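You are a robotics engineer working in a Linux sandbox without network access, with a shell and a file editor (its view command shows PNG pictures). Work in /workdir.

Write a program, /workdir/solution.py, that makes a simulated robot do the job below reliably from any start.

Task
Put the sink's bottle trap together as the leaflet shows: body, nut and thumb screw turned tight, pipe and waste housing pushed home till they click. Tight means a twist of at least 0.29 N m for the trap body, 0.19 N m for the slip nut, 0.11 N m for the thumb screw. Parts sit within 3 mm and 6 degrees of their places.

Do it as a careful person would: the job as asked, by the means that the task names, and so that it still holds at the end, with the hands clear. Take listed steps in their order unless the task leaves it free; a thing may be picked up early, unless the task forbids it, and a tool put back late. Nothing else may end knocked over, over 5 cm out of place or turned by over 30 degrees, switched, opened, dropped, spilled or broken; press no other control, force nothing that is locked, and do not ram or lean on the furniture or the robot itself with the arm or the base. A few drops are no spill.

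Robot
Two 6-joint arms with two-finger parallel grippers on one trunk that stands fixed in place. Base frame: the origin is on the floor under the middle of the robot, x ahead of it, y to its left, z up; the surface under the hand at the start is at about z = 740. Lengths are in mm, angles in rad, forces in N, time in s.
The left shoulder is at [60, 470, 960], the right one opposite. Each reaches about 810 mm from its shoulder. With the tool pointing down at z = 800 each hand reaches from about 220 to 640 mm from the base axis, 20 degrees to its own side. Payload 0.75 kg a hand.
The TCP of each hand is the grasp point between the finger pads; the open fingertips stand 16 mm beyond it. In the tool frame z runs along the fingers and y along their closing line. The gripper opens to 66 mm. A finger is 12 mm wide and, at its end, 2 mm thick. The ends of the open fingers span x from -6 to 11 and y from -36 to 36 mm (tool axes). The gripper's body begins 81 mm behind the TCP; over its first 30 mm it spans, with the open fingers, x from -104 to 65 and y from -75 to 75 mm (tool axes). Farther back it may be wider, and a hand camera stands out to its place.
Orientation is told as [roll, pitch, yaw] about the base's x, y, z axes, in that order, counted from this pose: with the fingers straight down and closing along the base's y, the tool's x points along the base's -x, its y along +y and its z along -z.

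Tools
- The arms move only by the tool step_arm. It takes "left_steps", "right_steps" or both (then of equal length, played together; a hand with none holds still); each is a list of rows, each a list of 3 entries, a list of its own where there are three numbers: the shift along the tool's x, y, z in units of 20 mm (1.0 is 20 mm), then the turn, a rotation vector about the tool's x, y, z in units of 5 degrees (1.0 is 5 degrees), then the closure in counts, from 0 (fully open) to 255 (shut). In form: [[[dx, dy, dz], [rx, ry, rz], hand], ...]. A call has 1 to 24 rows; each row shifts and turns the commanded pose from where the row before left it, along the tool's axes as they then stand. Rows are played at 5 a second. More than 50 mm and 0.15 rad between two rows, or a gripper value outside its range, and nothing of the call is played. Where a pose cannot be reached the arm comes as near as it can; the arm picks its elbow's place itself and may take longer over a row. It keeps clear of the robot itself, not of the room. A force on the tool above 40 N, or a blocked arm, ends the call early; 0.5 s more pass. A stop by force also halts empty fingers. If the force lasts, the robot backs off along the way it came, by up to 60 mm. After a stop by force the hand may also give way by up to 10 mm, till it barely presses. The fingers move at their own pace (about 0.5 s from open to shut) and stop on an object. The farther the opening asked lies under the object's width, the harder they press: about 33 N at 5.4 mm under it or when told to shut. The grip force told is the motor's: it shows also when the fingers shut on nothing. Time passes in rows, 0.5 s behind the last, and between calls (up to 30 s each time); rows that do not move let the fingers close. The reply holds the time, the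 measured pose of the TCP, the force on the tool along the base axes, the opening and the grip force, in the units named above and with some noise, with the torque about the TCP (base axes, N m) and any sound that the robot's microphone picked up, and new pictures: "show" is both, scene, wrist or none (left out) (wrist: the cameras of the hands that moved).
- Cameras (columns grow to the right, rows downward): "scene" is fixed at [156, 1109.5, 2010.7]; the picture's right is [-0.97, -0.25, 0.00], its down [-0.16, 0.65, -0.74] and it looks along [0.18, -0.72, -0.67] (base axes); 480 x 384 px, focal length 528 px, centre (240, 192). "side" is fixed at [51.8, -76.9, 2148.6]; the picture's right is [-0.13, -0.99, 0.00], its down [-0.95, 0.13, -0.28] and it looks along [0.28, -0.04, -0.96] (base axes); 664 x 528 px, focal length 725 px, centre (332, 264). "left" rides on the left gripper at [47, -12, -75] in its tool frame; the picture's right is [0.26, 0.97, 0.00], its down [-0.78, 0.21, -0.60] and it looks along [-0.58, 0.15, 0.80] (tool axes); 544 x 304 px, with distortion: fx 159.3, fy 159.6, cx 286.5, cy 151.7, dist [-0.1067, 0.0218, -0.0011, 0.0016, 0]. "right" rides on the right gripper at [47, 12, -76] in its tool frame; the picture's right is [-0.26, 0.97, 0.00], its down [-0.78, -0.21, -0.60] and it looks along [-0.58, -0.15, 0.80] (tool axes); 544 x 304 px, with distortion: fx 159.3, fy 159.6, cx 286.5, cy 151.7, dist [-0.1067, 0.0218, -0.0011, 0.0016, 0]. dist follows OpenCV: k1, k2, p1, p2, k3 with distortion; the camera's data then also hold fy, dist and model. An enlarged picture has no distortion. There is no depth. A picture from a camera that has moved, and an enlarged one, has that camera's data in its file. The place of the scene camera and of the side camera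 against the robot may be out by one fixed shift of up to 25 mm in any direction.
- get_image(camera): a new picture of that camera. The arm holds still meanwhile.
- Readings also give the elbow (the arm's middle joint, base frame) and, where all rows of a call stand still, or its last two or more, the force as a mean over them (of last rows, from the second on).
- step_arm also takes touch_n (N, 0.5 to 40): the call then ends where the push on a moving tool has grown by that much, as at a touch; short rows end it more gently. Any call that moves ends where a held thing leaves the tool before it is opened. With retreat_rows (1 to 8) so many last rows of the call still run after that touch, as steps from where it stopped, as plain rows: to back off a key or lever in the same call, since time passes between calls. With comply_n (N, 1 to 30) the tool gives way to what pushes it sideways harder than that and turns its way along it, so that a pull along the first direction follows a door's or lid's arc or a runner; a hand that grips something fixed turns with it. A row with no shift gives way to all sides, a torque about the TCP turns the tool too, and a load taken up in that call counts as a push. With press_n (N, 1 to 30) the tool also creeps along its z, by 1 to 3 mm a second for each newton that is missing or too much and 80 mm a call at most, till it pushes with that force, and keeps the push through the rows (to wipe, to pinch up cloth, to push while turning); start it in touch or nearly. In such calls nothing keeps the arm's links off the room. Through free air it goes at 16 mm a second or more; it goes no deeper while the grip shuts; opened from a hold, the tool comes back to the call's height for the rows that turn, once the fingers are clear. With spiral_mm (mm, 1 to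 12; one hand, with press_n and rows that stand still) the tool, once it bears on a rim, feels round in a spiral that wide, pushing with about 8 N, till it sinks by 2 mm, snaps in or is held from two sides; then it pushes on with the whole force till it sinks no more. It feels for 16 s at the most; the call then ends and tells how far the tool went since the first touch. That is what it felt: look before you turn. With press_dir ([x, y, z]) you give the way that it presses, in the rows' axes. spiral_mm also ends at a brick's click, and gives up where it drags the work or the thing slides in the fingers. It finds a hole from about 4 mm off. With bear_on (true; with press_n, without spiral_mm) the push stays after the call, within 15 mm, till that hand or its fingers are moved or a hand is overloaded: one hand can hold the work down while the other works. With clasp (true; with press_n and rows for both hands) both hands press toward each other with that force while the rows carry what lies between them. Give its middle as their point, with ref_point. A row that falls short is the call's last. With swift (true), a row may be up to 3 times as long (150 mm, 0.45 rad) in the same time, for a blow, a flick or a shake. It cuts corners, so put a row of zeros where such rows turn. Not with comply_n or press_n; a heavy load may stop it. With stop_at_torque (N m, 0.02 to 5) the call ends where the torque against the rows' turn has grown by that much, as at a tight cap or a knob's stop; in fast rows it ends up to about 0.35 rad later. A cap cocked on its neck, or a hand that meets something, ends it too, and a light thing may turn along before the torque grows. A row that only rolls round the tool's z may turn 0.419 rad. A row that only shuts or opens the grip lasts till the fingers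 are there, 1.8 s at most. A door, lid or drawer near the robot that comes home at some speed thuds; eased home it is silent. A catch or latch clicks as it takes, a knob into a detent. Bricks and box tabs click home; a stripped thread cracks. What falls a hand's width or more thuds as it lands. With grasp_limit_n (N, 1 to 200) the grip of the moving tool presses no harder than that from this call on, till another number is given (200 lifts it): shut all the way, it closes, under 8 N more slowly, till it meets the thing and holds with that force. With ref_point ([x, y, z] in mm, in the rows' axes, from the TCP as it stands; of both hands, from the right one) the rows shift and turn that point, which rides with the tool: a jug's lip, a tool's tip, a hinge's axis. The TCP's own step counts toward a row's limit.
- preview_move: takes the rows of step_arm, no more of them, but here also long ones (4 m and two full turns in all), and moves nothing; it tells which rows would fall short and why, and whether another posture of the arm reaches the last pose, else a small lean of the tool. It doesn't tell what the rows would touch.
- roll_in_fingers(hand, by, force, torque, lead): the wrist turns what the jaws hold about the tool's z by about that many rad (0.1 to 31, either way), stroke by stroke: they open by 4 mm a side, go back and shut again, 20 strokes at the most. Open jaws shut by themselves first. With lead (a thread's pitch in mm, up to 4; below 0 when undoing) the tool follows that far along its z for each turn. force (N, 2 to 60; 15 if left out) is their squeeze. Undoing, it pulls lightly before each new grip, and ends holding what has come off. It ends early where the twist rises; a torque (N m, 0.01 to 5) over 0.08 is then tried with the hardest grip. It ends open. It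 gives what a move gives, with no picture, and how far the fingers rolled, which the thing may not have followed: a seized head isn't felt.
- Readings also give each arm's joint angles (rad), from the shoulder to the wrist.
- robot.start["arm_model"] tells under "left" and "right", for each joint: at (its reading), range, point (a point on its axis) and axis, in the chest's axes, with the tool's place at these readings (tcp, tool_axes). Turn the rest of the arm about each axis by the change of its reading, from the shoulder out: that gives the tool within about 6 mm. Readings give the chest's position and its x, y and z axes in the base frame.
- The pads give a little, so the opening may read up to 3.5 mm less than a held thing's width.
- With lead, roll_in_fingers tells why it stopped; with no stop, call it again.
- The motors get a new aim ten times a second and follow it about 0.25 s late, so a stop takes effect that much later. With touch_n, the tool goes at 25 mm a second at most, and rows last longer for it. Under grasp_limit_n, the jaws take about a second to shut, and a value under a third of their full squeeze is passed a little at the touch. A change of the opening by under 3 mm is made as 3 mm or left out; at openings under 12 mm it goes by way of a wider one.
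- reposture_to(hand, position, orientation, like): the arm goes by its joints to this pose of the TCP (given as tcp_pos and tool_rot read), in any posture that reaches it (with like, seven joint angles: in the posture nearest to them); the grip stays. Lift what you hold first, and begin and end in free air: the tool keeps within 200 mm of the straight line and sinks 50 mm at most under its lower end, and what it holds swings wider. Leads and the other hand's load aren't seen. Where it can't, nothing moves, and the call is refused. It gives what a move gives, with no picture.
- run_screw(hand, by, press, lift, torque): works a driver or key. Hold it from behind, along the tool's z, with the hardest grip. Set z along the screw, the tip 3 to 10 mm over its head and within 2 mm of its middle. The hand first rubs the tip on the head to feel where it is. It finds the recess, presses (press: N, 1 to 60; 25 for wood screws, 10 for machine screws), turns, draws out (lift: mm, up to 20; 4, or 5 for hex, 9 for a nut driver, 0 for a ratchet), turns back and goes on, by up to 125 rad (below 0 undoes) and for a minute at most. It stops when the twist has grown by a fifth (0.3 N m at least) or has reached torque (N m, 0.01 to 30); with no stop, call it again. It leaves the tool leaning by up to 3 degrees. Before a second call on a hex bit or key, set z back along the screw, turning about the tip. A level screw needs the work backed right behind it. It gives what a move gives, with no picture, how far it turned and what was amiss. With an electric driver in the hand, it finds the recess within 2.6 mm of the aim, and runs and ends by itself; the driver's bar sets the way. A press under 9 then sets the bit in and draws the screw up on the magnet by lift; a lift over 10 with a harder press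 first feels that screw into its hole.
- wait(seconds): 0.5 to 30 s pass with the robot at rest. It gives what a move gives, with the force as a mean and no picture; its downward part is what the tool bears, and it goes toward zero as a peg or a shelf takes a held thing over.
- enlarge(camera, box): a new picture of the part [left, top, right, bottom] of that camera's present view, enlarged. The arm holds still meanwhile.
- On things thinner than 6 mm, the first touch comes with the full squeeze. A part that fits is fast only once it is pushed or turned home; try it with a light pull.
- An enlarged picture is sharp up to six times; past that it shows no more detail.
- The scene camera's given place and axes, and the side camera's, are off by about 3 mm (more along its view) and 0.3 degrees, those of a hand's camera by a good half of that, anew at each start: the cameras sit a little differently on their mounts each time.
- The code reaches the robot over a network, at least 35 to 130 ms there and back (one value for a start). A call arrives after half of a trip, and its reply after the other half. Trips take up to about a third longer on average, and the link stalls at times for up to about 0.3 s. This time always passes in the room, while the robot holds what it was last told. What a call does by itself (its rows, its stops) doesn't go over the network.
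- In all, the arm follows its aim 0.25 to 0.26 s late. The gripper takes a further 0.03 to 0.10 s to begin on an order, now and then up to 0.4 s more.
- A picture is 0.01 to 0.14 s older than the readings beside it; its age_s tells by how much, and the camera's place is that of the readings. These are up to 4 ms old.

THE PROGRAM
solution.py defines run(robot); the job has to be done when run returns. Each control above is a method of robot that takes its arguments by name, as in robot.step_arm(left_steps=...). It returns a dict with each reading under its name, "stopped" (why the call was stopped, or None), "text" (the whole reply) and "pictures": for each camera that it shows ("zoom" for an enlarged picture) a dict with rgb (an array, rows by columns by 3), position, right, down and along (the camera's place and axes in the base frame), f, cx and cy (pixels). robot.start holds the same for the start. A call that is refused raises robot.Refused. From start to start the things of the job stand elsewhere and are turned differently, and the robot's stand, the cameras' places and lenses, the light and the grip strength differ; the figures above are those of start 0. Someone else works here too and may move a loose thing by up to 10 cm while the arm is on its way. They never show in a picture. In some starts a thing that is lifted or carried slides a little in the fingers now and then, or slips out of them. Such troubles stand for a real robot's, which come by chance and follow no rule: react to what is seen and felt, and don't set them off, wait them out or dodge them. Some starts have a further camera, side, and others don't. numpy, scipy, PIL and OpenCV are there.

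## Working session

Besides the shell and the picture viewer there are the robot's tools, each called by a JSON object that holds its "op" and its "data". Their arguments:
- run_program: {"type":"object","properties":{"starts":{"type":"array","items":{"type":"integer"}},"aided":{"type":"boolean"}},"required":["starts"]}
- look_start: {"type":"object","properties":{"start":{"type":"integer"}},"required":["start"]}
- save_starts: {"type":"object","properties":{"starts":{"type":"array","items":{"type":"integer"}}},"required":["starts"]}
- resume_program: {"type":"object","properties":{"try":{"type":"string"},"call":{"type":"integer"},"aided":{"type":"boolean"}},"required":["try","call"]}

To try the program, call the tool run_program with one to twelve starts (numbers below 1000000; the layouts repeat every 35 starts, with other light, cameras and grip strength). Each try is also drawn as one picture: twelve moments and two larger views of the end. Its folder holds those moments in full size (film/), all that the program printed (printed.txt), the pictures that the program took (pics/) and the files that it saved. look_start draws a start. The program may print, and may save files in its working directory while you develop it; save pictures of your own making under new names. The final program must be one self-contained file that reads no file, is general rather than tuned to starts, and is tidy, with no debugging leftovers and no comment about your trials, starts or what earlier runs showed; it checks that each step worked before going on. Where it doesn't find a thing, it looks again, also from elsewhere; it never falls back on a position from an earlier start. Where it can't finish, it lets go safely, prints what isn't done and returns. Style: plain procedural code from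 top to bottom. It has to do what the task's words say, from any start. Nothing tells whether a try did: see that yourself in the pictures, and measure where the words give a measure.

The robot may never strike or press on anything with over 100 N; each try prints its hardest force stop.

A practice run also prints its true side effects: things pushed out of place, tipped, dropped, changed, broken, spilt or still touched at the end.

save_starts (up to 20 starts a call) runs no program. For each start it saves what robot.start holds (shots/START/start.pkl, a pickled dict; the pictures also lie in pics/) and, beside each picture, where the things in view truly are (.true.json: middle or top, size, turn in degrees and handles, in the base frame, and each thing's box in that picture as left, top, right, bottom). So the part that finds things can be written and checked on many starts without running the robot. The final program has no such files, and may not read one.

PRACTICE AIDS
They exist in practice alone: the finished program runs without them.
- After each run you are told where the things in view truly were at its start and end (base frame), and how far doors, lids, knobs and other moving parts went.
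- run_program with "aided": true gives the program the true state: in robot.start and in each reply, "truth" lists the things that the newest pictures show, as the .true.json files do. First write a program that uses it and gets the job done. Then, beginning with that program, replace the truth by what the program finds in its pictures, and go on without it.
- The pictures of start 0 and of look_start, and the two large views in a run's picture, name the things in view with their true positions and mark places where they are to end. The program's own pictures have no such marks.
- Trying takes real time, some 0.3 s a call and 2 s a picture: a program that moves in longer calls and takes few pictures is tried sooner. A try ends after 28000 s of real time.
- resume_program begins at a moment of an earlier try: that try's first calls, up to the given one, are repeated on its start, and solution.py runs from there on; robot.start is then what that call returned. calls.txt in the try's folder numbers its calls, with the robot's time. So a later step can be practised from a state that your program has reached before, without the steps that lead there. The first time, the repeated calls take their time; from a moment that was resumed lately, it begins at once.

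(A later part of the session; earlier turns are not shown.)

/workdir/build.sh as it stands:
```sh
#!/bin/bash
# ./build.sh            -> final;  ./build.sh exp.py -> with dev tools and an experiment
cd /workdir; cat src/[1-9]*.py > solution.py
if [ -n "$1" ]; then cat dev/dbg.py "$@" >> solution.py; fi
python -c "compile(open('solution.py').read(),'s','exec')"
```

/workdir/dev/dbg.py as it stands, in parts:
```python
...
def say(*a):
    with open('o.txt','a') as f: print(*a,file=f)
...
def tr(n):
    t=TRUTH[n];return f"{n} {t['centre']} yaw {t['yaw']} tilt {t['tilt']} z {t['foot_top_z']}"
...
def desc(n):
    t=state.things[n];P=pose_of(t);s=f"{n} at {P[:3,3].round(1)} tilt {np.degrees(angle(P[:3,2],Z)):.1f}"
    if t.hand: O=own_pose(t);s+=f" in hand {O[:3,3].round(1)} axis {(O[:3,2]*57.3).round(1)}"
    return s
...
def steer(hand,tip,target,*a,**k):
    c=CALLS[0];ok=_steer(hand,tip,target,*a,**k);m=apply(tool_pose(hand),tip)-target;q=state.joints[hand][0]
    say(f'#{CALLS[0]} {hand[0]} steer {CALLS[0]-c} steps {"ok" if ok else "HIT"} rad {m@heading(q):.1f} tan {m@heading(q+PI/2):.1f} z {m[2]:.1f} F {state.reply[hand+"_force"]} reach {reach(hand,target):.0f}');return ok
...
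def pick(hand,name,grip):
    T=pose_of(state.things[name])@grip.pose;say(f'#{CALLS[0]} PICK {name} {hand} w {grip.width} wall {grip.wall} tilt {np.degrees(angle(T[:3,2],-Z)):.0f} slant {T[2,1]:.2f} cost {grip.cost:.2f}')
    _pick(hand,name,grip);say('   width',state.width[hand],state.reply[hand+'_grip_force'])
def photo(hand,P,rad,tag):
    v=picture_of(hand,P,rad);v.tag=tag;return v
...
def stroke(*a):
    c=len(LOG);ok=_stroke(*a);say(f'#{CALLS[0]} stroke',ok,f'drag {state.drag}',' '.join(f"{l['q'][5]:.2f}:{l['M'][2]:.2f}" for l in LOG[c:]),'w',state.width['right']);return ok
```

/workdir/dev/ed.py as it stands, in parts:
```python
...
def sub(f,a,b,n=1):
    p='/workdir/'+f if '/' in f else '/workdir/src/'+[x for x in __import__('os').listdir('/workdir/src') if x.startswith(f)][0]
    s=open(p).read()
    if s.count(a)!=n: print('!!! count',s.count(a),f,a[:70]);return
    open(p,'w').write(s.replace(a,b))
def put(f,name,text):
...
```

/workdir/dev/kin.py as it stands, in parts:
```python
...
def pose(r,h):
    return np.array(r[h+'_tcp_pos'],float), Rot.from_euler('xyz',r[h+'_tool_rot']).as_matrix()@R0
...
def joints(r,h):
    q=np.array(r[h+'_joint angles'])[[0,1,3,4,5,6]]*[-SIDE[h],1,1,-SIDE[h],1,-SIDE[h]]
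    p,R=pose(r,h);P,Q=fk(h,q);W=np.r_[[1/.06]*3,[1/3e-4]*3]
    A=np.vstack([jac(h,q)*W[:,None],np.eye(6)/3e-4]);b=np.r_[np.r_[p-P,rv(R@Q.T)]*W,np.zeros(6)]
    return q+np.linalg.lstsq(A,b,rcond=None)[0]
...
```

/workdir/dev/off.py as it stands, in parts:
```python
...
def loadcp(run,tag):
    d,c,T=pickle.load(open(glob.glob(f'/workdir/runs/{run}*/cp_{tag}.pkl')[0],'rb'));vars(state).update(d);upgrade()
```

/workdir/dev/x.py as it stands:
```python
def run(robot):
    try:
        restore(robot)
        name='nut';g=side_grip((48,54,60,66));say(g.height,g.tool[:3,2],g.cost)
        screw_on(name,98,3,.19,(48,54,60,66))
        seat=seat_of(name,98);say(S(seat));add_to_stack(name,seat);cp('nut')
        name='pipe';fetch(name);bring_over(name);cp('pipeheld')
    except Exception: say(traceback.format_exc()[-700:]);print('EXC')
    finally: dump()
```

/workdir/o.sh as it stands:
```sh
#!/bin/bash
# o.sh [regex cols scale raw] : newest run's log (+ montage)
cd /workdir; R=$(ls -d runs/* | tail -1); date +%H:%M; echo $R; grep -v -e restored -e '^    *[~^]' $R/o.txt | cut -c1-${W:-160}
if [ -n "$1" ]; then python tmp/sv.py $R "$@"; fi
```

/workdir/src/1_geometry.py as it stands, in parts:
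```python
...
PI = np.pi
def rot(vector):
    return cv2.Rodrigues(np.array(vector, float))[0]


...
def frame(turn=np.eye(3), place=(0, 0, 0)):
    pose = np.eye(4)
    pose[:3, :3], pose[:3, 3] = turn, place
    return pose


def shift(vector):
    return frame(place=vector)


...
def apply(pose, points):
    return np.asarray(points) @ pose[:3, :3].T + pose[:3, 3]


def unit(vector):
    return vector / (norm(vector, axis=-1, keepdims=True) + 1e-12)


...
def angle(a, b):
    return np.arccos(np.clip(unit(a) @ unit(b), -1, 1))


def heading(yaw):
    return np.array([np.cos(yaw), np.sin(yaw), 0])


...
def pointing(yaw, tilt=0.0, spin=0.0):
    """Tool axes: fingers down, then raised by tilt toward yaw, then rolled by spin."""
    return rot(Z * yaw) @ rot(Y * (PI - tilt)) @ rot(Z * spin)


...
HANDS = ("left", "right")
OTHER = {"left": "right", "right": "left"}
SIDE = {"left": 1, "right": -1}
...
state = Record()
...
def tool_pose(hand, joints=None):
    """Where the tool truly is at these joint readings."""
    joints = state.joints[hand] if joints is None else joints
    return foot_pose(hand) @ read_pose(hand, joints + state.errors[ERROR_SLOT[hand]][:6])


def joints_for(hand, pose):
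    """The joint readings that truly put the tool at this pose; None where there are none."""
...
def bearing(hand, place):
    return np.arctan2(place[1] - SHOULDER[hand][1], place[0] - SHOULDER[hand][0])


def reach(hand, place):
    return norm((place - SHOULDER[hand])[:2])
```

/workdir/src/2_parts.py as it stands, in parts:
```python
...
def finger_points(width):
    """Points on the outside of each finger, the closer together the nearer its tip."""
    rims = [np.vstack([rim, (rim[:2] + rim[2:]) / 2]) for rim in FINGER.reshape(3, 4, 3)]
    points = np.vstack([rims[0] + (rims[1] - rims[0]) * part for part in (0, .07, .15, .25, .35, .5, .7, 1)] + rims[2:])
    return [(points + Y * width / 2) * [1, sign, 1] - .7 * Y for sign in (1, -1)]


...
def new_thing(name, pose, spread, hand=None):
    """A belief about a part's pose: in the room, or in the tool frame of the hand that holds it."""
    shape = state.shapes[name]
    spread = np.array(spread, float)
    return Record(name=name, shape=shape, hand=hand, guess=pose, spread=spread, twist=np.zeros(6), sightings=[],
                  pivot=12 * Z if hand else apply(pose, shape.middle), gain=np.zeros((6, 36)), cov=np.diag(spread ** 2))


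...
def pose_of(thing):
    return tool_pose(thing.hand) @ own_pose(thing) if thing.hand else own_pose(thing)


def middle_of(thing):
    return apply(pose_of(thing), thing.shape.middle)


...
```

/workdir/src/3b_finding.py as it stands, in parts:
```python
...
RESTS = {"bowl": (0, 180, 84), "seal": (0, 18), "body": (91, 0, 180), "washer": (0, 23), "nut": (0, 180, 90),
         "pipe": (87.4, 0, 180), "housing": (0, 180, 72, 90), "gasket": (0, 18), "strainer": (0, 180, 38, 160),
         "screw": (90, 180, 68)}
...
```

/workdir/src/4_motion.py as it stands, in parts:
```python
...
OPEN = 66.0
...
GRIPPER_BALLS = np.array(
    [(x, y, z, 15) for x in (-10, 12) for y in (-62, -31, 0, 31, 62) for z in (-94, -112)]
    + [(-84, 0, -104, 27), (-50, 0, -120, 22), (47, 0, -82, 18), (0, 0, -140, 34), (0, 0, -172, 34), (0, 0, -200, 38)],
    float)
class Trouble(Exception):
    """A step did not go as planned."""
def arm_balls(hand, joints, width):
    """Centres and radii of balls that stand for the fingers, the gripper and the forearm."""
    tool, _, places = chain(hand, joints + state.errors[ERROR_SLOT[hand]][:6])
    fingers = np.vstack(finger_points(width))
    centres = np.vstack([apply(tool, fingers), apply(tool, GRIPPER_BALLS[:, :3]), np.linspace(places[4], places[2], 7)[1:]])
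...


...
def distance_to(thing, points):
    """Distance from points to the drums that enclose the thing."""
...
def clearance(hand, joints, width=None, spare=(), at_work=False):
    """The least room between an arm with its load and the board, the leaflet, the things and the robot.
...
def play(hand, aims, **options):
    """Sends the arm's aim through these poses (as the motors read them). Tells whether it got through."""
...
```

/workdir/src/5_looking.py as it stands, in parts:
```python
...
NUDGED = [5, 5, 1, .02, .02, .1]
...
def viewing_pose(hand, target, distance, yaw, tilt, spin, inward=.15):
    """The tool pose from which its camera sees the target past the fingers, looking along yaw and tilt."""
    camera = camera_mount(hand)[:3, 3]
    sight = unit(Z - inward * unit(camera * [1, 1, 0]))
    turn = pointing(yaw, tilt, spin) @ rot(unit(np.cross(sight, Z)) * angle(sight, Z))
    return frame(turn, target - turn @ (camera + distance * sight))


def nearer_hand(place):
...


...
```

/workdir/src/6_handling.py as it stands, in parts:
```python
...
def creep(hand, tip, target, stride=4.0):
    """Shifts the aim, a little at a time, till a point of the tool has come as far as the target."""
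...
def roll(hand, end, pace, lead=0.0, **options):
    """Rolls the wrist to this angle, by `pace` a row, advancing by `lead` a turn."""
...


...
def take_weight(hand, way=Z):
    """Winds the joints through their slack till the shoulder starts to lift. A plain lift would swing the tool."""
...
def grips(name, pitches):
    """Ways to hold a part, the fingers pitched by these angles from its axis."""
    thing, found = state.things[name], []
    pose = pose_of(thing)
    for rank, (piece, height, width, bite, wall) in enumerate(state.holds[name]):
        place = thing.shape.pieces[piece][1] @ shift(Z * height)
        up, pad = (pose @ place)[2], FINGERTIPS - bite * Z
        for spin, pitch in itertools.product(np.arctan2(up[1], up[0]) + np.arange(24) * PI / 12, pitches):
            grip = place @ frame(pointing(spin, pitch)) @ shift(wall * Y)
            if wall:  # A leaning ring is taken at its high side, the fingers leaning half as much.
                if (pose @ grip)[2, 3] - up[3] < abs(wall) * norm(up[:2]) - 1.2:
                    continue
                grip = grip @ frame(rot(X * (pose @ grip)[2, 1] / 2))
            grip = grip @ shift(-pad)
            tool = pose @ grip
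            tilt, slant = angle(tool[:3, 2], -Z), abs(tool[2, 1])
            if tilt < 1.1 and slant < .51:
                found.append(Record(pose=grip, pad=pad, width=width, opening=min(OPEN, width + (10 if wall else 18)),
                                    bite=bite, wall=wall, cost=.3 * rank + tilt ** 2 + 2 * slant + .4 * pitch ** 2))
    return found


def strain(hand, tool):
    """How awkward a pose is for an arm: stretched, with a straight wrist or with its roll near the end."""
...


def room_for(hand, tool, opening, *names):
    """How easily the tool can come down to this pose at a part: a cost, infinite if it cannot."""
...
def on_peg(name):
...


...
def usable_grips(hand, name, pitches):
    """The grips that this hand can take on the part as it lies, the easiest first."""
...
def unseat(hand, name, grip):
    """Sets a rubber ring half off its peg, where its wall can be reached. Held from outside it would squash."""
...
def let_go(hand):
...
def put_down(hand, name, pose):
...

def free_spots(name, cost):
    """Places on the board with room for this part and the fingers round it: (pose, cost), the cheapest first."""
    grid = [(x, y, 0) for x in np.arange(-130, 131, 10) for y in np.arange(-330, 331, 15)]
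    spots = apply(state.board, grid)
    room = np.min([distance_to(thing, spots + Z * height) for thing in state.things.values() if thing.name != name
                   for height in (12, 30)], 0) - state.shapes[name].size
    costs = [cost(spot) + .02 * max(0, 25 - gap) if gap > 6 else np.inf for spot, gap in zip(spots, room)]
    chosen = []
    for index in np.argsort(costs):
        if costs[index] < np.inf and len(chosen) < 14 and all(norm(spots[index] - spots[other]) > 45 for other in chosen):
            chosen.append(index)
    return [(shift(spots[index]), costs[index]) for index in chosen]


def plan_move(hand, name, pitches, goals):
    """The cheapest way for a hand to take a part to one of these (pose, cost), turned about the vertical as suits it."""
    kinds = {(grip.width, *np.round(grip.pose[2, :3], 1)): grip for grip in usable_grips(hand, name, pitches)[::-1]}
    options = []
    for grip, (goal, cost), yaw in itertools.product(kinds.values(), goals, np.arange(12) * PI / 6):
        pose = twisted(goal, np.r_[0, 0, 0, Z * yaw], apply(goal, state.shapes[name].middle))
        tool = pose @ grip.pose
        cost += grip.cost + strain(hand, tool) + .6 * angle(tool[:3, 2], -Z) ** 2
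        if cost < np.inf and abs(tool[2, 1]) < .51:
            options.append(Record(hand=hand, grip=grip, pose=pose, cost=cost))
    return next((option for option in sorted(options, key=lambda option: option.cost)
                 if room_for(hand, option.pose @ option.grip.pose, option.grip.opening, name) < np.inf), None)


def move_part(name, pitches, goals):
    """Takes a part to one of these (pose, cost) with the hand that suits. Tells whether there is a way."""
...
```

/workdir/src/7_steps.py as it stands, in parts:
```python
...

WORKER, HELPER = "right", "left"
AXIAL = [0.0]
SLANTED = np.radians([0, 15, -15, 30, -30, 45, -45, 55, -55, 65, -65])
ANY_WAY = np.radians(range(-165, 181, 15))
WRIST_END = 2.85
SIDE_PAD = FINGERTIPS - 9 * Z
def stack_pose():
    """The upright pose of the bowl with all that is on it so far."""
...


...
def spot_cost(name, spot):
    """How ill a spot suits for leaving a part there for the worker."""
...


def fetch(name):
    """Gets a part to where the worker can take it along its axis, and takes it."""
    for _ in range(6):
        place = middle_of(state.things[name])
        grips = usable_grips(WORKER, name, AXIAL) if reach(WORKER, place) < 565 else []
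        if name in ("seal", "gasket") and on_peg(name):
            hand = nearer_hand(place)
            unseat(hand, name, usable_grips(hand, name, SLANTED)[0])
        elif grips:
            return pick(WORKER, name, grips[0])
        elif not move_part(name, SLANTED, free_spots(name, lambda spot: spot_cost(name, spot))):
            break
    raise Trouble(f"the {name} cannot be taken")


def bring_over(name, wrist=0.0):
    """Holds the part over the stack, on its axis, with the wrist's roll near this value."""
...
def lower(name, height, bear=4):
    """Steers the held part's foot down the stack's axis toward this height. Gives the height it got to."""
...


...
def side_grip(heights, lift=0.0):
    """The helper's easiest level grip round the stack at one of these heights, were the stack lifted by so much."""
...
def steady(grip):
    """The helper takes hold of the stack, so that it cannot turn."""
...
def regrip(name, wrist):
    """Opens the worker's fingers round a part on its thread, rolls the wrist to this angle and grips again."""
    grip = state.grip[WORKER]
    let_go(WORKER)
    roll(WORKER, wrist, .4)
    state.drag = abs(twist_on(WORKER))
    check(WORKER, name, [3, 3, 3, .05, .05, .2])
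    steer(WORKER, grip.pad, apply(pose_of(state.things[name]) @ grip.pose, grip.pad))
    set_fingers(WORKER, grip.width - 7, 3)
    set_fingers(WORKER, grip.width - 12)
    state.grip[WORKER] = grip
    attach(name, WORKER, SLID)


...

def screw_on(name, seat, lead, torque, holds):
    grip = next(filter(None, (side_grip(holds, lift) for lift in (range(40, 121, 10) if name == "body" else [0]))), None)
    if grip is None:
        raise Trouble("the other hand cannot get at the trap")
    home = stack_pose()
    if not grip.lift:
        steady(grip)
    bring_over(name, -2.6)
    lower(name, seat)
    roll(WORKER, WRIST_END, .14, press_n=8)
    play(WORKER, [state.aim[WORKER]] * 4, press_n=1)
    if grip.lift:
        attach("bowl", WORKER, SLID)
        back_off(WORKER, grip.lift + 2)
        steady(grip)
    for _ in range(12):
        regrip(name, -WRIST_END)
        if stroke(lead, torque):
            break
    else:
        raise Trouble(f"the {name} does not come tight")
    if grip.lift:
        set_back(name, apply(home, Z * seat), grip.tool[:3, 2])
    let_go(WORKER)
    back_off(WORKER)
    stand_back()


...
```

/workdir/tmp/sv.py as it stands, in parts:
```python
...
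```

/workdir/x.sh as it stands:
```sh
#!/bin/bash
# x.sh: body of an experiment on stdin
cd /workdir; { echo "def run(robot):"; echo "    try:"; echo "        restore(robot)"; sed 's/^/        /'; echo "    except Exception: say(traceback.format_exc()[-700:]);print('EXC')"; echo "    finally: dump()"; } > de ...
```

View /workdir/tmp/m1.png

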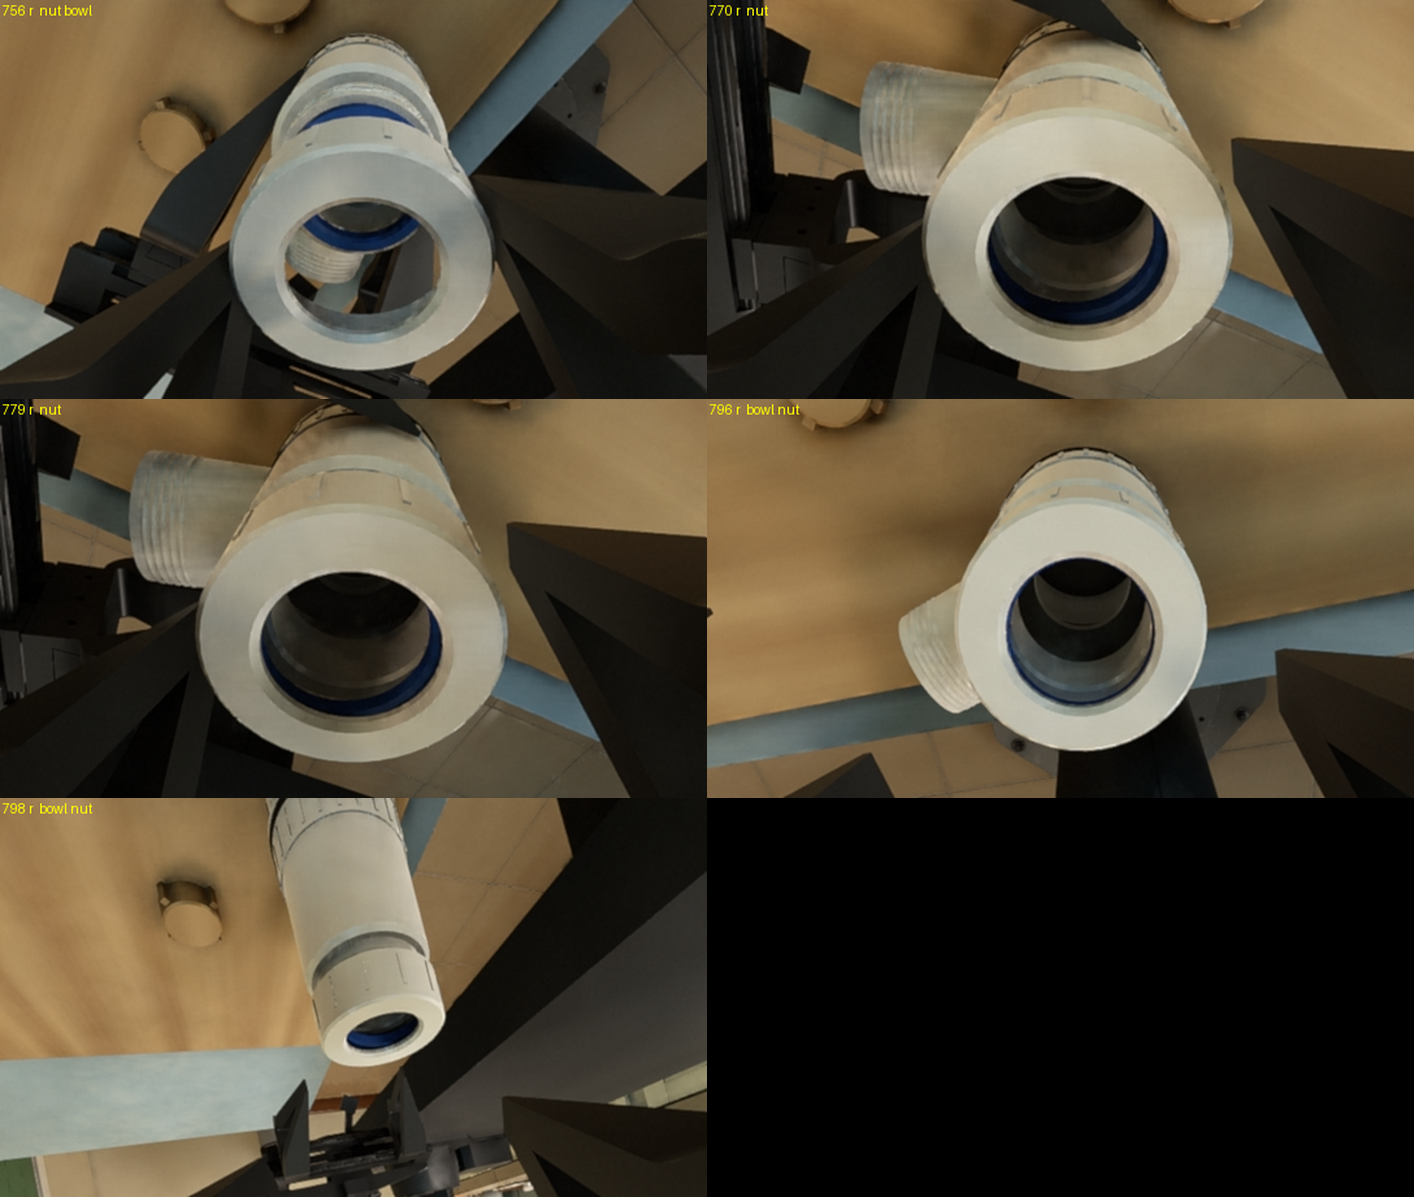

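```bash
cd /workdir; ./x.sh <<'E'
name='nut';g=side_grip((48,54,60,66))
def T(tag):
    v=photo('left',stack_pose()[:3,3]+Z*105,45,tag);state.robot.get_image(camera='right');say(tag,'|',tr('nut'),'|',tr('washer'),'|',tr('body'))
steady(g)
bring_over(name,-2.6);T('over')
lower(name,98);T('low')
roll(WORKER, WRIST_END, .14, press_n=8);T('rolled')
play(WORKER, [state.aim[WORKER]] * 4, press_n=1)
for k in range(5):
    regrip(name,-WRIST_END);T('regrip')
    ok=stroke(3,.19);T('stroke')
    if ok: break
let_go(WORKER);T('free')
say(TRUTH['nut'])
E
```

```text
(no output)
```

{"op": "resume_program", "data": {"try": "063_start0", "call": 734, "aided": true}}

```text
start 0: the program ran to its end; ended at 1044 s after 66 calls; force stops 0; side effects: tp body is still touched; picture: runs/065_start0/film.png
truly, at the start (base frame, mm): trap bowl middle [441.0, -137.0, 773.0], turned -108.0 degrees; bowl seal middle [396.0, -16.0, 763.0], turned -90.0 degrees; pipe washer middle [396.0, 74.0, 765.0], turned -90.0 degrees; waste gasket middle [397.0, -276.0, 764.0], turned -90.0 degrees; waste strainer middle [350.0, -445.0, 758.0], turned -138.0 degrees; trap body middle [540.0, -26.0, 777.0], turned 26.0 degrees; slip nut middle [563.0, 165.0, 761.0], turned 123.0 degrees; inlet pipe middle [547.0, -156.0, 770.0], turned 149.0 degrees; waste housing middle [552.0, -381.0, 771.0], turned 104.0 degrees; thumb screw middle [532.0, -473.0, 764.0], turned -20.0 degrees; trap board middle [456.0, -146.0, 754.0], turned -90.0 degrees
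truly, at the end (base frame, mm): trap bowl middle [323.0, -5.0, 775.0], turned -160.0 degrees; bowl seal middle [324.0, -5.0, 785.0], turned -74.0 degrees; pipe washer middle [321.0, -5.0, 865.0], turned 64.0 degrees; waste gasket middle [392.0, -283.0, 764.0], turned -89.0 degrees; waste strainer middle [348.0, -452.0, 758.0], turned -137.0 degrees; trap body middle [319.0, 6.0, 825.0], turned 108.0 degrees; slip nut middle [322.0, -6.0, 865.0], turned -150.0 degrees; inlet pipe middle [541.0, -161.0, 770.0], turned 150.0 degrees; waste housing middle [549.0, -385.0, 771.0], turned 105.0 degrees; thumb screw middle [533.0, -470.0, 764.0], turned -19.0 degrees; trap board middle [450.0, -152.0, 754.0], turned -89.0 degrees
```

```bash
cd /workdir; W=230 ./o.sh 'over|low|rolled|regrip|stroke|free' 3 0.9 raw
```

```text
12:41
runs/065_start0
#738 l sight ok s0.78 h1.00 x3 s0.78 h1.00 x1 bowl at [319.8  -2.3 752.7] tilt 0.0
#742 l sight ok s0.77 h1.00 x1 s0.77 h1.00 x0 bowl at [319.7  -2.1 752.6] tilt 0.1
#756 r sight ok s0.81 h0.84 x0 s0.81 h0.84 x0 nut at [316.2  -2.6 888.9] tilt 0.2 in hand [ 0.6 -0.8 16.8] axis [  0.6  -0.7 -57.3]
#756 r sight ok s0.75 h0.64 x2 s0.75 h0.64 x1 bowl at [321.4  -5.4 753.5] tilt 0.4
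over | nut [321.0, -4.0, 892.0] yaw -122.0 tilt 0 z [882.0, 901.0] | washer [323.0, -4.0, 864.0] yaw 64.0 tilt 0 z [861.0, 867.0] | body [320.0, 7.0, 824.0] yaw 108.0 tilt 0 z [785.0, 864.0]
#765 r steer 6 steps HIT rad 0.3 tan -0.9 z 9.4 F [0.7, 0.9, 7.0] reach 534
low | nut [323.0, -5.0, 870.0] yaw -120.0 tilt 1 z [860.0, 880.0] | washer [323.0, -4.0, 864.0] yaw 64.0 tilt 1 z [861.0, 868.0] | body [320.0, 7.0, 825.0] yaw 108.0 tilt 1 z [785.0, 865.0]
rolled | nut [325.0, -4.0, 868.0] yaw -6.0 tilt 1 z [858.0, 878.0] | washer [324.0, -4.0, 864.0] yaw 64.0 tilt 1 z [861.0, 867.0] | body [321.0, 7.0, 824.0] yaw 108.0 tilt 1 z [785.0, 864.0]
#775 r sight ok s0.72 h0.87 x1 s0.72 h0.87 x1 nut at [322.3  -5.7 858.6] tilt 3.6
#775 r steer 0 steps ok rad -1.7 tan -1.5 z -7.1 F [-3.7, -5.7, 1.5] reach 533
regrip | nut [324.0, -5.0, 868.0] yaw -6.0 tilt 1 z [858.0, 878.0] | washer [323.0, -5.0, 864.0] yaw 64.0 tilt 1 z [861.0, 867.0] | body [320.0, 6.0, 825.0] yaw 108.0 tilt 1 z [785.0, 864.0]
#783 stroke False drag 0.1 -1.18:0.10 0.49:0.07 2.16:0.15 2.65:0.14 w 53.8
stroke | nut [321.0, -6.0, 866.0] yaw 39.0 tilt 1 z [856.0, 876.0] | washer [321.0, -6.0, 864.0] yaw 64.0 tilt 1 z [861.0, 868.0] | body [318.0, 5.0, 825.0] yaw 108.0 tilt 1 z [785.0, 865.0]
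#788 r sight ok s0.72 h0.86 x1 s0.72 h0.86 x0 nut at [319.4  -7.3 856.5] tilt 4.0
#788 r steer 0 steps ok rad -0.2 tan -1.9 z -7.9 F [-0.8, -0.7, 0.2] reach 530
regrip | nut [322.0, -7.0, 866.0] yaw 39.0 tilt 1 z [855.0, 876.0] | washer [321.0, -6.0, 864.0] yaw 64.0 tilt 1 z [861.0, 868.0] | body [319.0, 5.0, 825.0] yaw 108.0 tilt 1 z [785.0, 865.0]
   !! 794 stopped in row 24 (right hand): the torque grew by the amount asked
#795 stroke True drag 0.04 -1.18:0.15 0.45:-0.11 0.46:0.39 w 53.8
stroke | nut [321.0, -6.0, 865.0] yaw -150.0 tilt 1 z [855.0, 875.0] | washer [321.0, -6.0, 865.0] yaw 64.0 tilt 1 z [862.0, 869.0] | body [318.0, 5.0, 826.0] yaw 108.0 tilt 1 z [786.0, 865.0]
free | nut [322.0, -6.0, 865.0] yaw -150.0 tilt 1 z [855.0, 875.0] | washer [321.0, -5.0, 865.0] yaw 64.0 tilt 1 z [862.0, 869.0] | body [319.0, 6.0, 825.0] yaw 108.0 tilt 1 z [786.0, 865.0]
{'name': 'slip nut', 'centre': [322.0, -6.0, 865.0], 'size': [55.0, 55.0, 19.0], 'yaw': -150.0, 'tilt': 1, 'foot_top_z': [855.0, 875.0]}
```

View /workdir/tmp/m1.png

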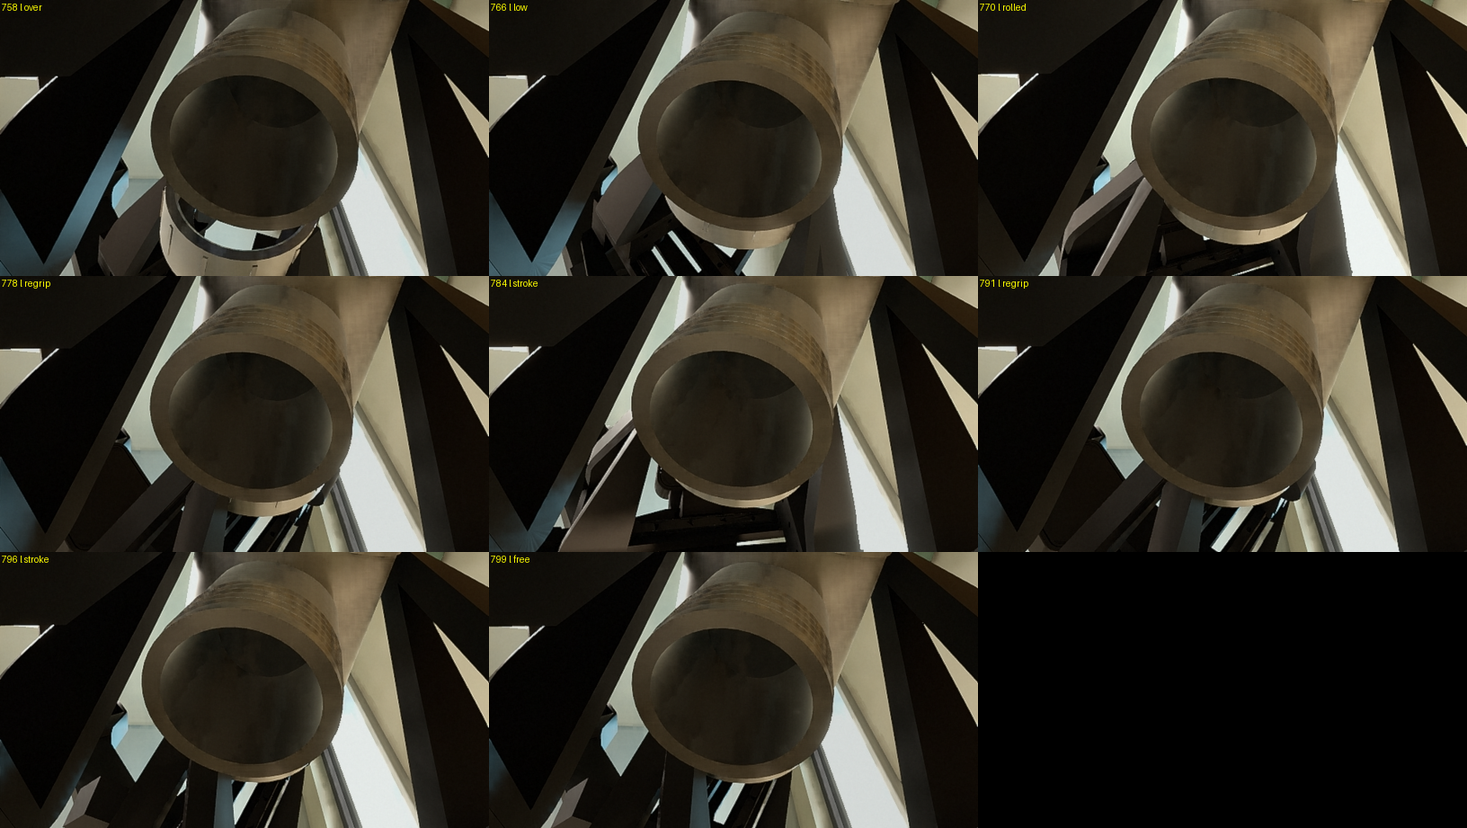

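```bash
cd /workdir
cat > tmp/t1.py <<'E'
exec(open('/workdir/dev/off.py').read())
loadcp('064','nut')
print(desc('pipe'),reach('right',middle_of(state.things['pipe'])))
for P in (AXIAL,SLANTED,ANY_WAY):
    G=grips('pipe',P);U=usable_grips('right','pipe',P);print(len(G),len(U))
    for g in U[:12]: print('  ',g.pose[:3,3].round(),g.pose[:3,2].round(2),round(g.cost,2))
# sweep
def sweep_gap(joints,top):
    c,r=arm_balls('left',joints,OPEN);p=c-stack_pose()[:3,3]
    a=np.c_[norm(p[:,:2],axis=1),p[:,2]]
    f=np.vstack(finger_points(OPEN));w=np.vstack([np.c_[f,np.zeros(len(f))],GRIPPER_BALLS])
    b=np.c_[norm(w[:,:2],axis=1),top-w[:,2]]
    return (norm(a[:,None]-b,axis=2)-r[:,None]-w[:,3]).min()
for h in (48,54,60,66,72,78):
    for tilt in (1.3,1.4,1.5,1.57):
        point=apply(stack_pose(),Z*h);tool=frame(pointing(bearing('left',point)-.3,tilt),point)@shift(-SIDE_PAD);q=joints_for('left',tool)
        print(h,tilt,round(sweep_gap(q,116),1),round(clearance('left',q,OPEN,['bowl','arm'],True),1),end=' | ')
    print()
for lift in (40,50,60):
    for tilt in (1.3,1.4,1.5,1.57):
        point=apply(stack_pose(),Z*(13.5+lift));tool=frame(pointing(bearing('left',point)-.3,tilt),point)@shift(-SIDE_PAD);q=joints_for('left',tool)
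        print(lift,tilt,round(sweep_gap(q,113+lift),1),round(clearance('left',q,OPEN,['bowl','arm'],True),1),end=' | ')
    print()
E
export OMP_NUM_THREADS=1; timeout 500 python tmp/t1.py
```

```text
pipe at [ 520.1 -192.2  767.1] tilt 86.6 576.814472608989
0 0
120 0
240 25
   [-7.  1. 46.] [ 1. -0.  0.] 1.82
   [-7.  1. 21.] [ 1. -0.  0.] 1.84
   [-7.  1. 44.] [ 0.97 -0.    0.26] 1.94
   [-7. -1. 44.] [ 1. -0. -0.] 2.02
   [-7. -1. 19.] [ 1. -0. -0.] 2.03
   [-7. -1. 42.] [ 0.97 -0.    0.26] 2.13
   [-7.  3. 46.] [ 0.97 -0.26  0.  ] 2.19
   [-7.  1. 19.] [ 0.97 -0.    0.26] 2.25
   [-8.  3. 21.] [ 0.97 -0.26  0.  ] 2.33
   [-7. -1. 17.] [ 0.97 -0.    0.26] 2.44
   [-8.  3. 44.] [ 0.93 -0.25  0.26] 2.55
   [-8. -1. 44.] [0.93 0.25 0.26] 2.56
48 1.3 -6.7 9.6 | 48 1.4 4.1 -0.2 | 48 1.5 16.3 -9.6 | 48 1.57 25.0 -15.9 | 
54 1.3 -5.8 15.6 | 54 1.4 3.7 5.8 | 54 1.5 14.5 -3.6 | 54 1.57 22.6 -9.9 | 
60 1.3 -11.5 17.4 | 60 1.4 1.7 11.8 | 60 1.5 13.6 2.4 | 60 1.57 20.9 -3.9 | 
66 1.3 -16.8 18.0 | 66 1.4 -3.0 17.1 | 66 1.5 10.8 8.4 | 66 1.57 19.8 2.1 | 
72 1.3 -20.6 19.7 | 72 1.4 -7.3 17.1 | 72 1.5 5.2 14.4 | 72 1.57 14.5 8.1 | 
78 1.3 -23.7 22.2 | 78 1.4 -13.1 17.7 | 78 1.5 -0.4 17.0 | 78 1.57 8.6 14.1 | 
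40 1.3 3.2 15.1 | 40 1.4 16.7 5.3 | 40 1.5 30.1 -4.1 | 40 1.57 38.8 -10.4 | 
50 1.3 3.2 17.6 | 50 1.4 16.7 15.3 | 50 1.5 30.1 5.9 | 50 1.57 38.8 -0.4 | 
60 1.3 3.2 20.2 | 60 1.4 16.7 17.1 | 60 1.5 30.1 15.9 | 60 1.57 38.8 9.6 | 
```

```bash
cd /workdir/dev; cat ed.py; cat > ../tmp/e.py <<'E'
import sys; sys.path.insert(0,'/workdir/dev')
from ed import *
put('6','free_spots','''def free_spots(name, cost):
    """Places on the board with room for this part and the fingers round it: (place, cost), the cheapest first."""
    grid = [(x, y, 0) for x in np.arange(-130, 131, 10) for y in np.arange(-330, 331, 15)]
    spots = apply(state.board, grid)
    room = np.min([distance_to(thing, spots + Z * height) for thing in state.things.values() if thing.name != name
                   for height in (12, 30)], 0) - state.shapes[name].size
    costs = [cost(spot) + .02 * max(0, 25 - gap) if gap > 6 else np.inf for spot, gap in zip(spots, room)]
    chosen = []
    for index in np.argsort(costs):
        if costs[index] < np.inf and len(chosen) < 14 and all(norm(spots[index] - spots[other]) > 45 for other in chosen):
            chosen.append(index)
    return [(spots[index], costs[index]) for index in chosen]


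def set_on(thing, grip, place, lean, yaw):
    """The thing's pose when it is tipped to this lean, turned by yaw and set on a place."""
    turn = pose_of(thing)[:3, :3]
    side = turn[:, 2] if abs(turn[2, 2]) < .98 else -turn @ grip.pose[:3, 2]
    turn = rot(Z * yaw) @ swing(turn[:, 2], np.sin(lean) * unit(side * [1, 1, 0]) + np.cos(lean) * Z) @ turn
    return frame(turn, place - np.r_[(turn @ thing.shape.middle)[:2], (thing.shape.hull @ turn[2]).min()])
''')
put('6','plan_move','''def plan_move(hands, name, pitches, goals, lean=0.0, suits=lambda pose: True):
    """The cheapest way to take a part to one of these (place, cost), in a pose that suits. None if there is none."""
    thing, plans = state.things[name], []
    for hand in hands:
        kinds = {(grip.rank, *np.round(grip.pose[2, :3], 1)): grip for grip in usable_grips(hand, name, pitches)[::-1]}
        for grip, (place, cost), yaw in itertools.product(kinds.values(), goals, np.arange(12) * PI / 6):
            pose = set_on(thing, grip, place, lean, yaw)
            tool = pose @ grip.pose
            cost += grip.cost + .6 * angle(tool[:3, 2], -Z) ** 2 + pose[:3, 2] @ heading(bearing(WORKER, place))
            if abs(tool[2, 1]) < .51 and tool[2, 2] < -.4 and strain(hand, tool) < np.inf:
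                plans.append(Record(hand=hand, grip=grip, pose=pose, cost=cost + strain(hand, tool)))
    for plan in sorted(plans, key=lambda plan: plan.cost)[:300]:
        if room_for(plan.hand, plan.pose @ plan.grip.pose, plan.grip.opening, name) < np.inf and suits(plan.pose):
            return plan
    return None
''')
put('6','move_part','''def move_part(name, plan):
    pick(plan.hand, name, plan.grip)
    put_down(plan.hand, name, plan.pose)
''')
sub('6','bite=bite, wall=wall, cost=.3 * rank + tilt ** 2 + 2 * slant + .4 * pitch ** 2))','''bite=bite, wall=wall, rank=rank,
                                    cost=.3 * rank + tilt ** 2 + 2 * slant + .4 * min(abs(pitch), .7) ** 2))''')
sub('1','''def heading(yaw):''','''def swing(a, b):
    """The shortest turn that takes direction a to b."""
    return rot(unit(np.cross(a, b)) * angle(a, b))


def heading(yaw):''')
sub('5','rot(unit(np.cross(sight, Z)) * angle(sight, Z))','swing(sight, Z)')
sub('1','OTHER = {"left"','HELPER, WORKER = HANDS\nOTHER = {"left"')
sub('7','WORKER, HELPER = "right", "left"\n','')
put('7','fetch','''def can_take(name, pose, pitches):
    """Whether the worker could take the part if it lay at this pose."""
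    thing, state.things[name] = state.things[name], new_thing(name, pose, NUDGED)
    found = usable_grips(WORKER, name, pitches)
    state.things[name] = thing
    return bool(found)


def fetch(name, pitches, place):
    """Has the worker take a part so that it can stand it on a place. It is first moved or turned if need be."""
    for _ in range(6):
        if name in ("seal", "gasket") and on_peg(name):
            hand = nearer_hand(middle_of(state.things[name]))
            unseat(hand, name, usable_grips(hand, name, SLANTED)[0])
            continue
        plan = plan_move([WORKER], name, pitches, [(place, 0)])
        if plan and joints_for(WORKER, pose_of(state.things[name]) @ plan.grip.pose)[2] > .85:
            return pick(WORKER, name, plan.grip)
        spots = free_spots(name, lambda spot: spot_cost(name, spot))
        for lean, then in ((0, pitches), (np.radians(min(RESTS[name], key=lambda rest: abs(rest - 80))), SLANTED)):
            plan = plan_move(HANDS, name, ANY_WAY, spots, lean, lambda pose: can_take(name, pose, then))
            if plan:
                move_part(name, plan)
                break
        else:
            break
    raise Trouble(f"the {name} cannot be taken")
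''')
put('7','side_grip','''def sweep_gap(joints, centre):
    """The room between the helper at these joints and the worker's open hand rolling about an upright axis."""
    balls, radii = arm_balls(HELPER, joints, OPEN)
    hand = np.vstack([np.pad(np.vstack(finger_points(OPEN)), ((0, 0), (0, 1))), GRIPPER_BALLS])
    out, up = norm((balls - centre)[:, :2], axis=1), (balls - centre)[:, 2]
    gaps = np.hypot(out[:, None] - norm(hand[:, :2], axis=1), up[:, None] + hand[:, 2])
    return (gaps - radii[:, None] - hand[:, 3]).min()


def side_grip(heights, work, lift=0.0):
    """The helper's easiest level grip round the stack at one of these heights, clear of the worker's hand at the
    height of its work, were the stack lifted by so much."""
    stack, options = state.things["bowl"], []
    spare = ["bowl", "arm"] + [thing.name for thing in state.things.values() if thing.hand]
    for height, turn, tilt in itertools.product(heights, np.radians(range(-60, 31, 10)), (1.3, 1.4, 1.5, 1.57)):
        point = apply(pose_of(stack), Z * height)
        tool = frame(pointing(bearing(HELPER, point) + turn, tilt), point) @ shift(-SIDE_PAD)
        way_in = [tool @ shift(-back * Z) for back in (0, 15, 30, 55, 80)]
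        path = [joints_for(HELPER, shift(lift * Z) @ pose) for pose in way_in]
        if all(joints is not None and joints[2] > .6 for joints in path):
            gap = min(distance_to(stack, apply(pose, np.vstack(finger_points(OPEN)))).min() for pose in way_in)
            room = min([clearance(HELPER, joints, OPEN, spare, True) for joints in path]
                       + [sweep_gap(path[0], apply(pose_of(stack), Z * (work + lift))) + 3])
            if gap > 4 and room > 6:
                options.append(Record(tool=shift(lift * Z) @ tool, height=height, lift=lift, opening=OPEN,
                                      cost=.3 * abs(path[0][3]) + 5 / room + 3 / gap + height / 200))
    return min(options, key=lambda grip: grip.cost, default=None)
''')
sub('7','''    steer(WORKER, grip.pad, apply(pose_of(state.things[name]) @ grip.pose, grip.pad))
''','''    target = apply(pose_of(state.things[name]) @ grip.pose, grip.pad)
    if target[2] > apply(tool_pose(WORKER), grip.pad)[2] + 2:
        take_weight(WORKER)
        creep(WORKER, grip.pad, target)
    else:
        steer(WORKER, grip.pad, target)
''')
sub('7','side_grip(holds, lift) for lift in (range(40, 121, 10)','side_grip(holds, work, lift) for lift in (range(50, 121, 10)')
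sub('7','def screw_on(name, seat, lead, torque, holds):\n','def screw_on(name, seat, lead, torque, holds):\n    work = seat + state.grip[WORKER].pose[2, 3]\n')
E
python ../tmp/e.py; cd ..; cat > tmp/t1.py <<'E'
exec(open('/workdir/dev/off.py').read())
loadcp('064','nut')
name='pipe'
t=time.time();print(plan_move([WORKER],name,SLANTED,[(stack_pose()[:3,3]+100*Z,0)]),time.time()-t)
spots = free_spots(name, lambda spot: spot_cost(name, spot))
for lean in (0,np.radians(87.4)):
    t=time.time();p=plan_move(HANDS,name,ANY_WAY,spots,lean,lambda pose:can_take(name,pose,SLANTED));print(p,time.time()-t)
state.things[name]=new_thing(name,p.pose,NUDGED)
t=time.time();print(plan_move([WORKER],name,SLANTED,[(stack_pose()[:3,3]+100*Z,0)]),time.time()-t)
E
export OMP_NUM_THREADS=1; timeout 500 python tmp/t1.py
```

```text
import sys
def sub(f,a,b,n=1):
    p='/workdir/'+f if '/' in f else '/workdir/src/'+[x for x in __import__('os').listdir('/workdir/src') if x.startswith(f)][0]
    s=open(p).read()
    if s.count(a)!=n: print('!!! count',s.count(a),f,a[:70]);return
    open(p,'w').write(s.replace(a,b))
def put(f,name,text):
    "replace top-level def name (or append)"
    import re
    p='/workdir/'+f if '/' in f else '/workdir/src/'+[x for x in __import__('os').listdir('/workdir/src') if x.startswith(f)][0]
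    s=open(p).read();m=re.search(r'^def '+name+r'\(.*?\n(?=\n\n|\S|\Z)',s,re.S|re.M)
    text=text.strip('\n')+'\n' if text else ''
    if m: s=s[:m.start()]+text+(s[m.end():] if text else s[m.end():].lstrip('\n'))
    else: s=s.rstrip('\n')+'\n\n\n'+text+'\n\n'
    open(p,'w').write(s)
None 0.03707575798034668
None 0.43424201011657715
namespace(hand='right', grip=namespace(pose=array([[-0.26, -0.  ,  0.97, -6.79],
       [ 0.  , -1.  , -0.  , -0.69],
       [ 0.97,  0.  ,  0.26, 42.14],
       [ 0.  ,  0.  ,  0.  ,  1.  ]]), pad=array([ 1. , -0.7,  7.3]), width=32, opening=50, bite=9, wall=0, rank=1, cost=np.float64(0.9821976810384472)), pose=array([[  -0.04,    0.41,   -0.91,  532.42],
       [  -0.02,   -0.91,   -0.4 , -281.36],
       [  -1.  ,    0.  ,    0.05,  767.94],
       [   0.  ,    0.  ,    0.  ,    1.  ]]), cost=np.float64(0.26477609465448937)) 0.7596232891082764
None 0.09995818138122559
```

```bash
cd /workdir; cat >> tmp/t1.py <<'E'
for g in usable_grips(WORKER,name,SLANTED):
    print(g.rank,g.pose[:3,2].round(2),round(g.cost,2),[round(np.degrees(angle((set_on(state.things[name],g,stack_pose()[:3,3]+100*Z,0,y)@g.pose)[:3,2],-Z))) for y in (0,1)],[round(strain(WORKER,set_on(state.things[name],g,stack_pose()[:3,3]+100*Z,0,y)@g.pose),1) for y in np.arange(12)*PI/6])
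E
export OMP_NUM_THREADS=1; timeout 500 python tmp/t1.py | tail -12 | sed 's/np.float64//g'
```

```text
namespace(hand='right', grip=namespace(pose=array([[-0.26, -0.  ,  0.97, -6.79],
       [ 0.  , -1.  , -0.  , -0.69],
       [ 0.97,  0.  ,  0.26, 42.14],
       [ 0.  ,  0.  ,  0.  ,  1.  ]]), pad=array([ 1. , -0.7,  7.3]), width=32, opening=50, bite=9, wall=0, rank=1, cost=(0.9821976810384472)), pose=array([[  -0.04,    0.41,   -0.91,  532.42],
       [  -0.02,   -0.91,   -0.4 , -281.36],
       [  -1.  ,    0.  ,    0.05,  767.94],
       [   0.  ,    0.  ,    0.  ,    1.  ]]), cost=(0.26477609465448937)) 0.8266685009002686
None 0.10989046096801758
2 [ 0.88 -0.24 -0.42] 1.89 [65, 65] [inf, inf, inf, inf, inf, (0.1), (0.1), (0.2), (0.2), (0.1), (0.1), (0.9)]
2 [ 0.88 -0.24 -0.42] 2.05 [65, 65] [inf, inf, inf, inf, inf, (0.2), (0.2), (0.3), inf, (0.3), (0.2), (0.9)]
2 [ 0.48 -0.13 -0.87] 2.83 [30, 30] [inf, inf, inf, inf, (0.8), (0.1), (0.2), (0.3), (0.4), (0.2), (0.2), (0.5)]
2 [ 0.48  0.13 -0.87] 2.83 [30, 30] [inf, inf, inf, (0.8), (0.1), (0.2), (0.3), (0.4), (0.2), (0.2), (0.5), inf]
```

```bash
cd /workdir; cat >> tmp/t1.py <<'E'
print({n:middle_of(t).round() for n,t in state.things.items()})
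for g in grips(name,SLANTED):
    tool=pose_of(state.things[name])@g.pose
    if abs(tool[2,1])<.05:
        q=joints_for(WORKER,tool)
        print(g.rank,g.pose[:3,2].round(2),round(np.degrees(angle(tool[:3,2],-Z))),q,strain(WORKER,tool),room_for(WORKER,tool,g.opening,name))
E
export OMP_NUM_THREADS=1; timeout 500 python tmp/t1.py | tail -28 | sed 's/np.float64//g;s/array//g'
```

```text
2 [ 0.88 -0.24 -0.42] 2.05 [65, 65] [inf, inf, inf, inf, inf, (0.2), (0.2), (0.3), inf, (0.3), (0.2), (0.9)]
2 [ 0.48 -0.13 -0.87] 2.83 [30, 30] [inf, inf, inf, inf, (0.8), (0.1), (0.2), (0.3), (0.4), (0.2), (0.2), (0.5)]
2 [ 0.48  0.13 -0.87] 2.83 [30, 30] [inf, inf, inf, (0.8), (0.1), (0.2), (0.3), (0.4), (0.2), (0.2), (0.5), inf]
{'gasket': ([ 394., -278.,  764.]), 'pipe': ([ 494., -299.,  770.]), 'strainer': ([ 348., -446.,  758.]), 'bowl': ([321.,  -6., 812.]), 'screw': ([ 530., -475.,  764.]), 'housing': ([ 549., -383.,  772.]), 'seal peg': ([394., -18., 758.]), 'washer peg': ([395.,  72., 758.]), 'gasket peg': ([ 394., -278.,  758.]), 'block': ([ 443., -458.,  760.])}
0 [ 0.5  -0.   -0.87] 57 None inf inf
0 [ 0.71 -0.   -0.71] 42 None inf inf
0 [ 0.82 -0.   -0.57] 32 None inf inf
0 [ 0.91 -0.   -0.42] 22 None inf inf
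0 [ 0.5  -0.   -0.87] 57 None inf inf
0 [ 0.71 -0.   -0.71] 42 None inf inf
0 [ 0.82 -0.   -0.57] 32 None inf inf
0 [ 0.91 -0.   -0.42] 22 None inf inf
1 [ 0.5  -0.   -0.87] 57 None inf inf
1 [ 0.71 -0.   -0.71] 42 None inf inf
1 [ 0.82 -0.   -0.57] 32 None inf inf
1 [ 0.91 -0.   -0.42] 22 [ 0.38  0.5   1.95  0.03  0.29 -0.13] inf inf
1 [ 0.5  -0.   -0.87] 57 None inf inf
1 [ 0.71 -0.   -0.71] 42 None inf inf
1 [ 0.82 -0.   -0.57] 32 None inf inf
1 [ 0.91 -0.   -0.42] 22 [0.38 0.5  1.96 0.04 0.28 3.  ] inf inf
2 [ 0.5  -0.   -0.87] 57 None inf inf
2 [ 0.71 -0.   -0.71] 42 None inf inf
2 [ 0.82 -0.   -0.57] 32 None inf inf
2 [ 0.91 -0.   -0.42] 22 [ 0.39  0.56  1.84  0.02  0.34 -0.12] inf inf
2 [ 0.5  -0.   -0.87] 57 None inf inf
2 [ 0.71 -0.   -0.71] 42 None inf inf
2 [ 0.82 -0.   -0.57] 32 None inf inf
2 [ 0.91 -0.   -0.42] 22 None inf inf
```

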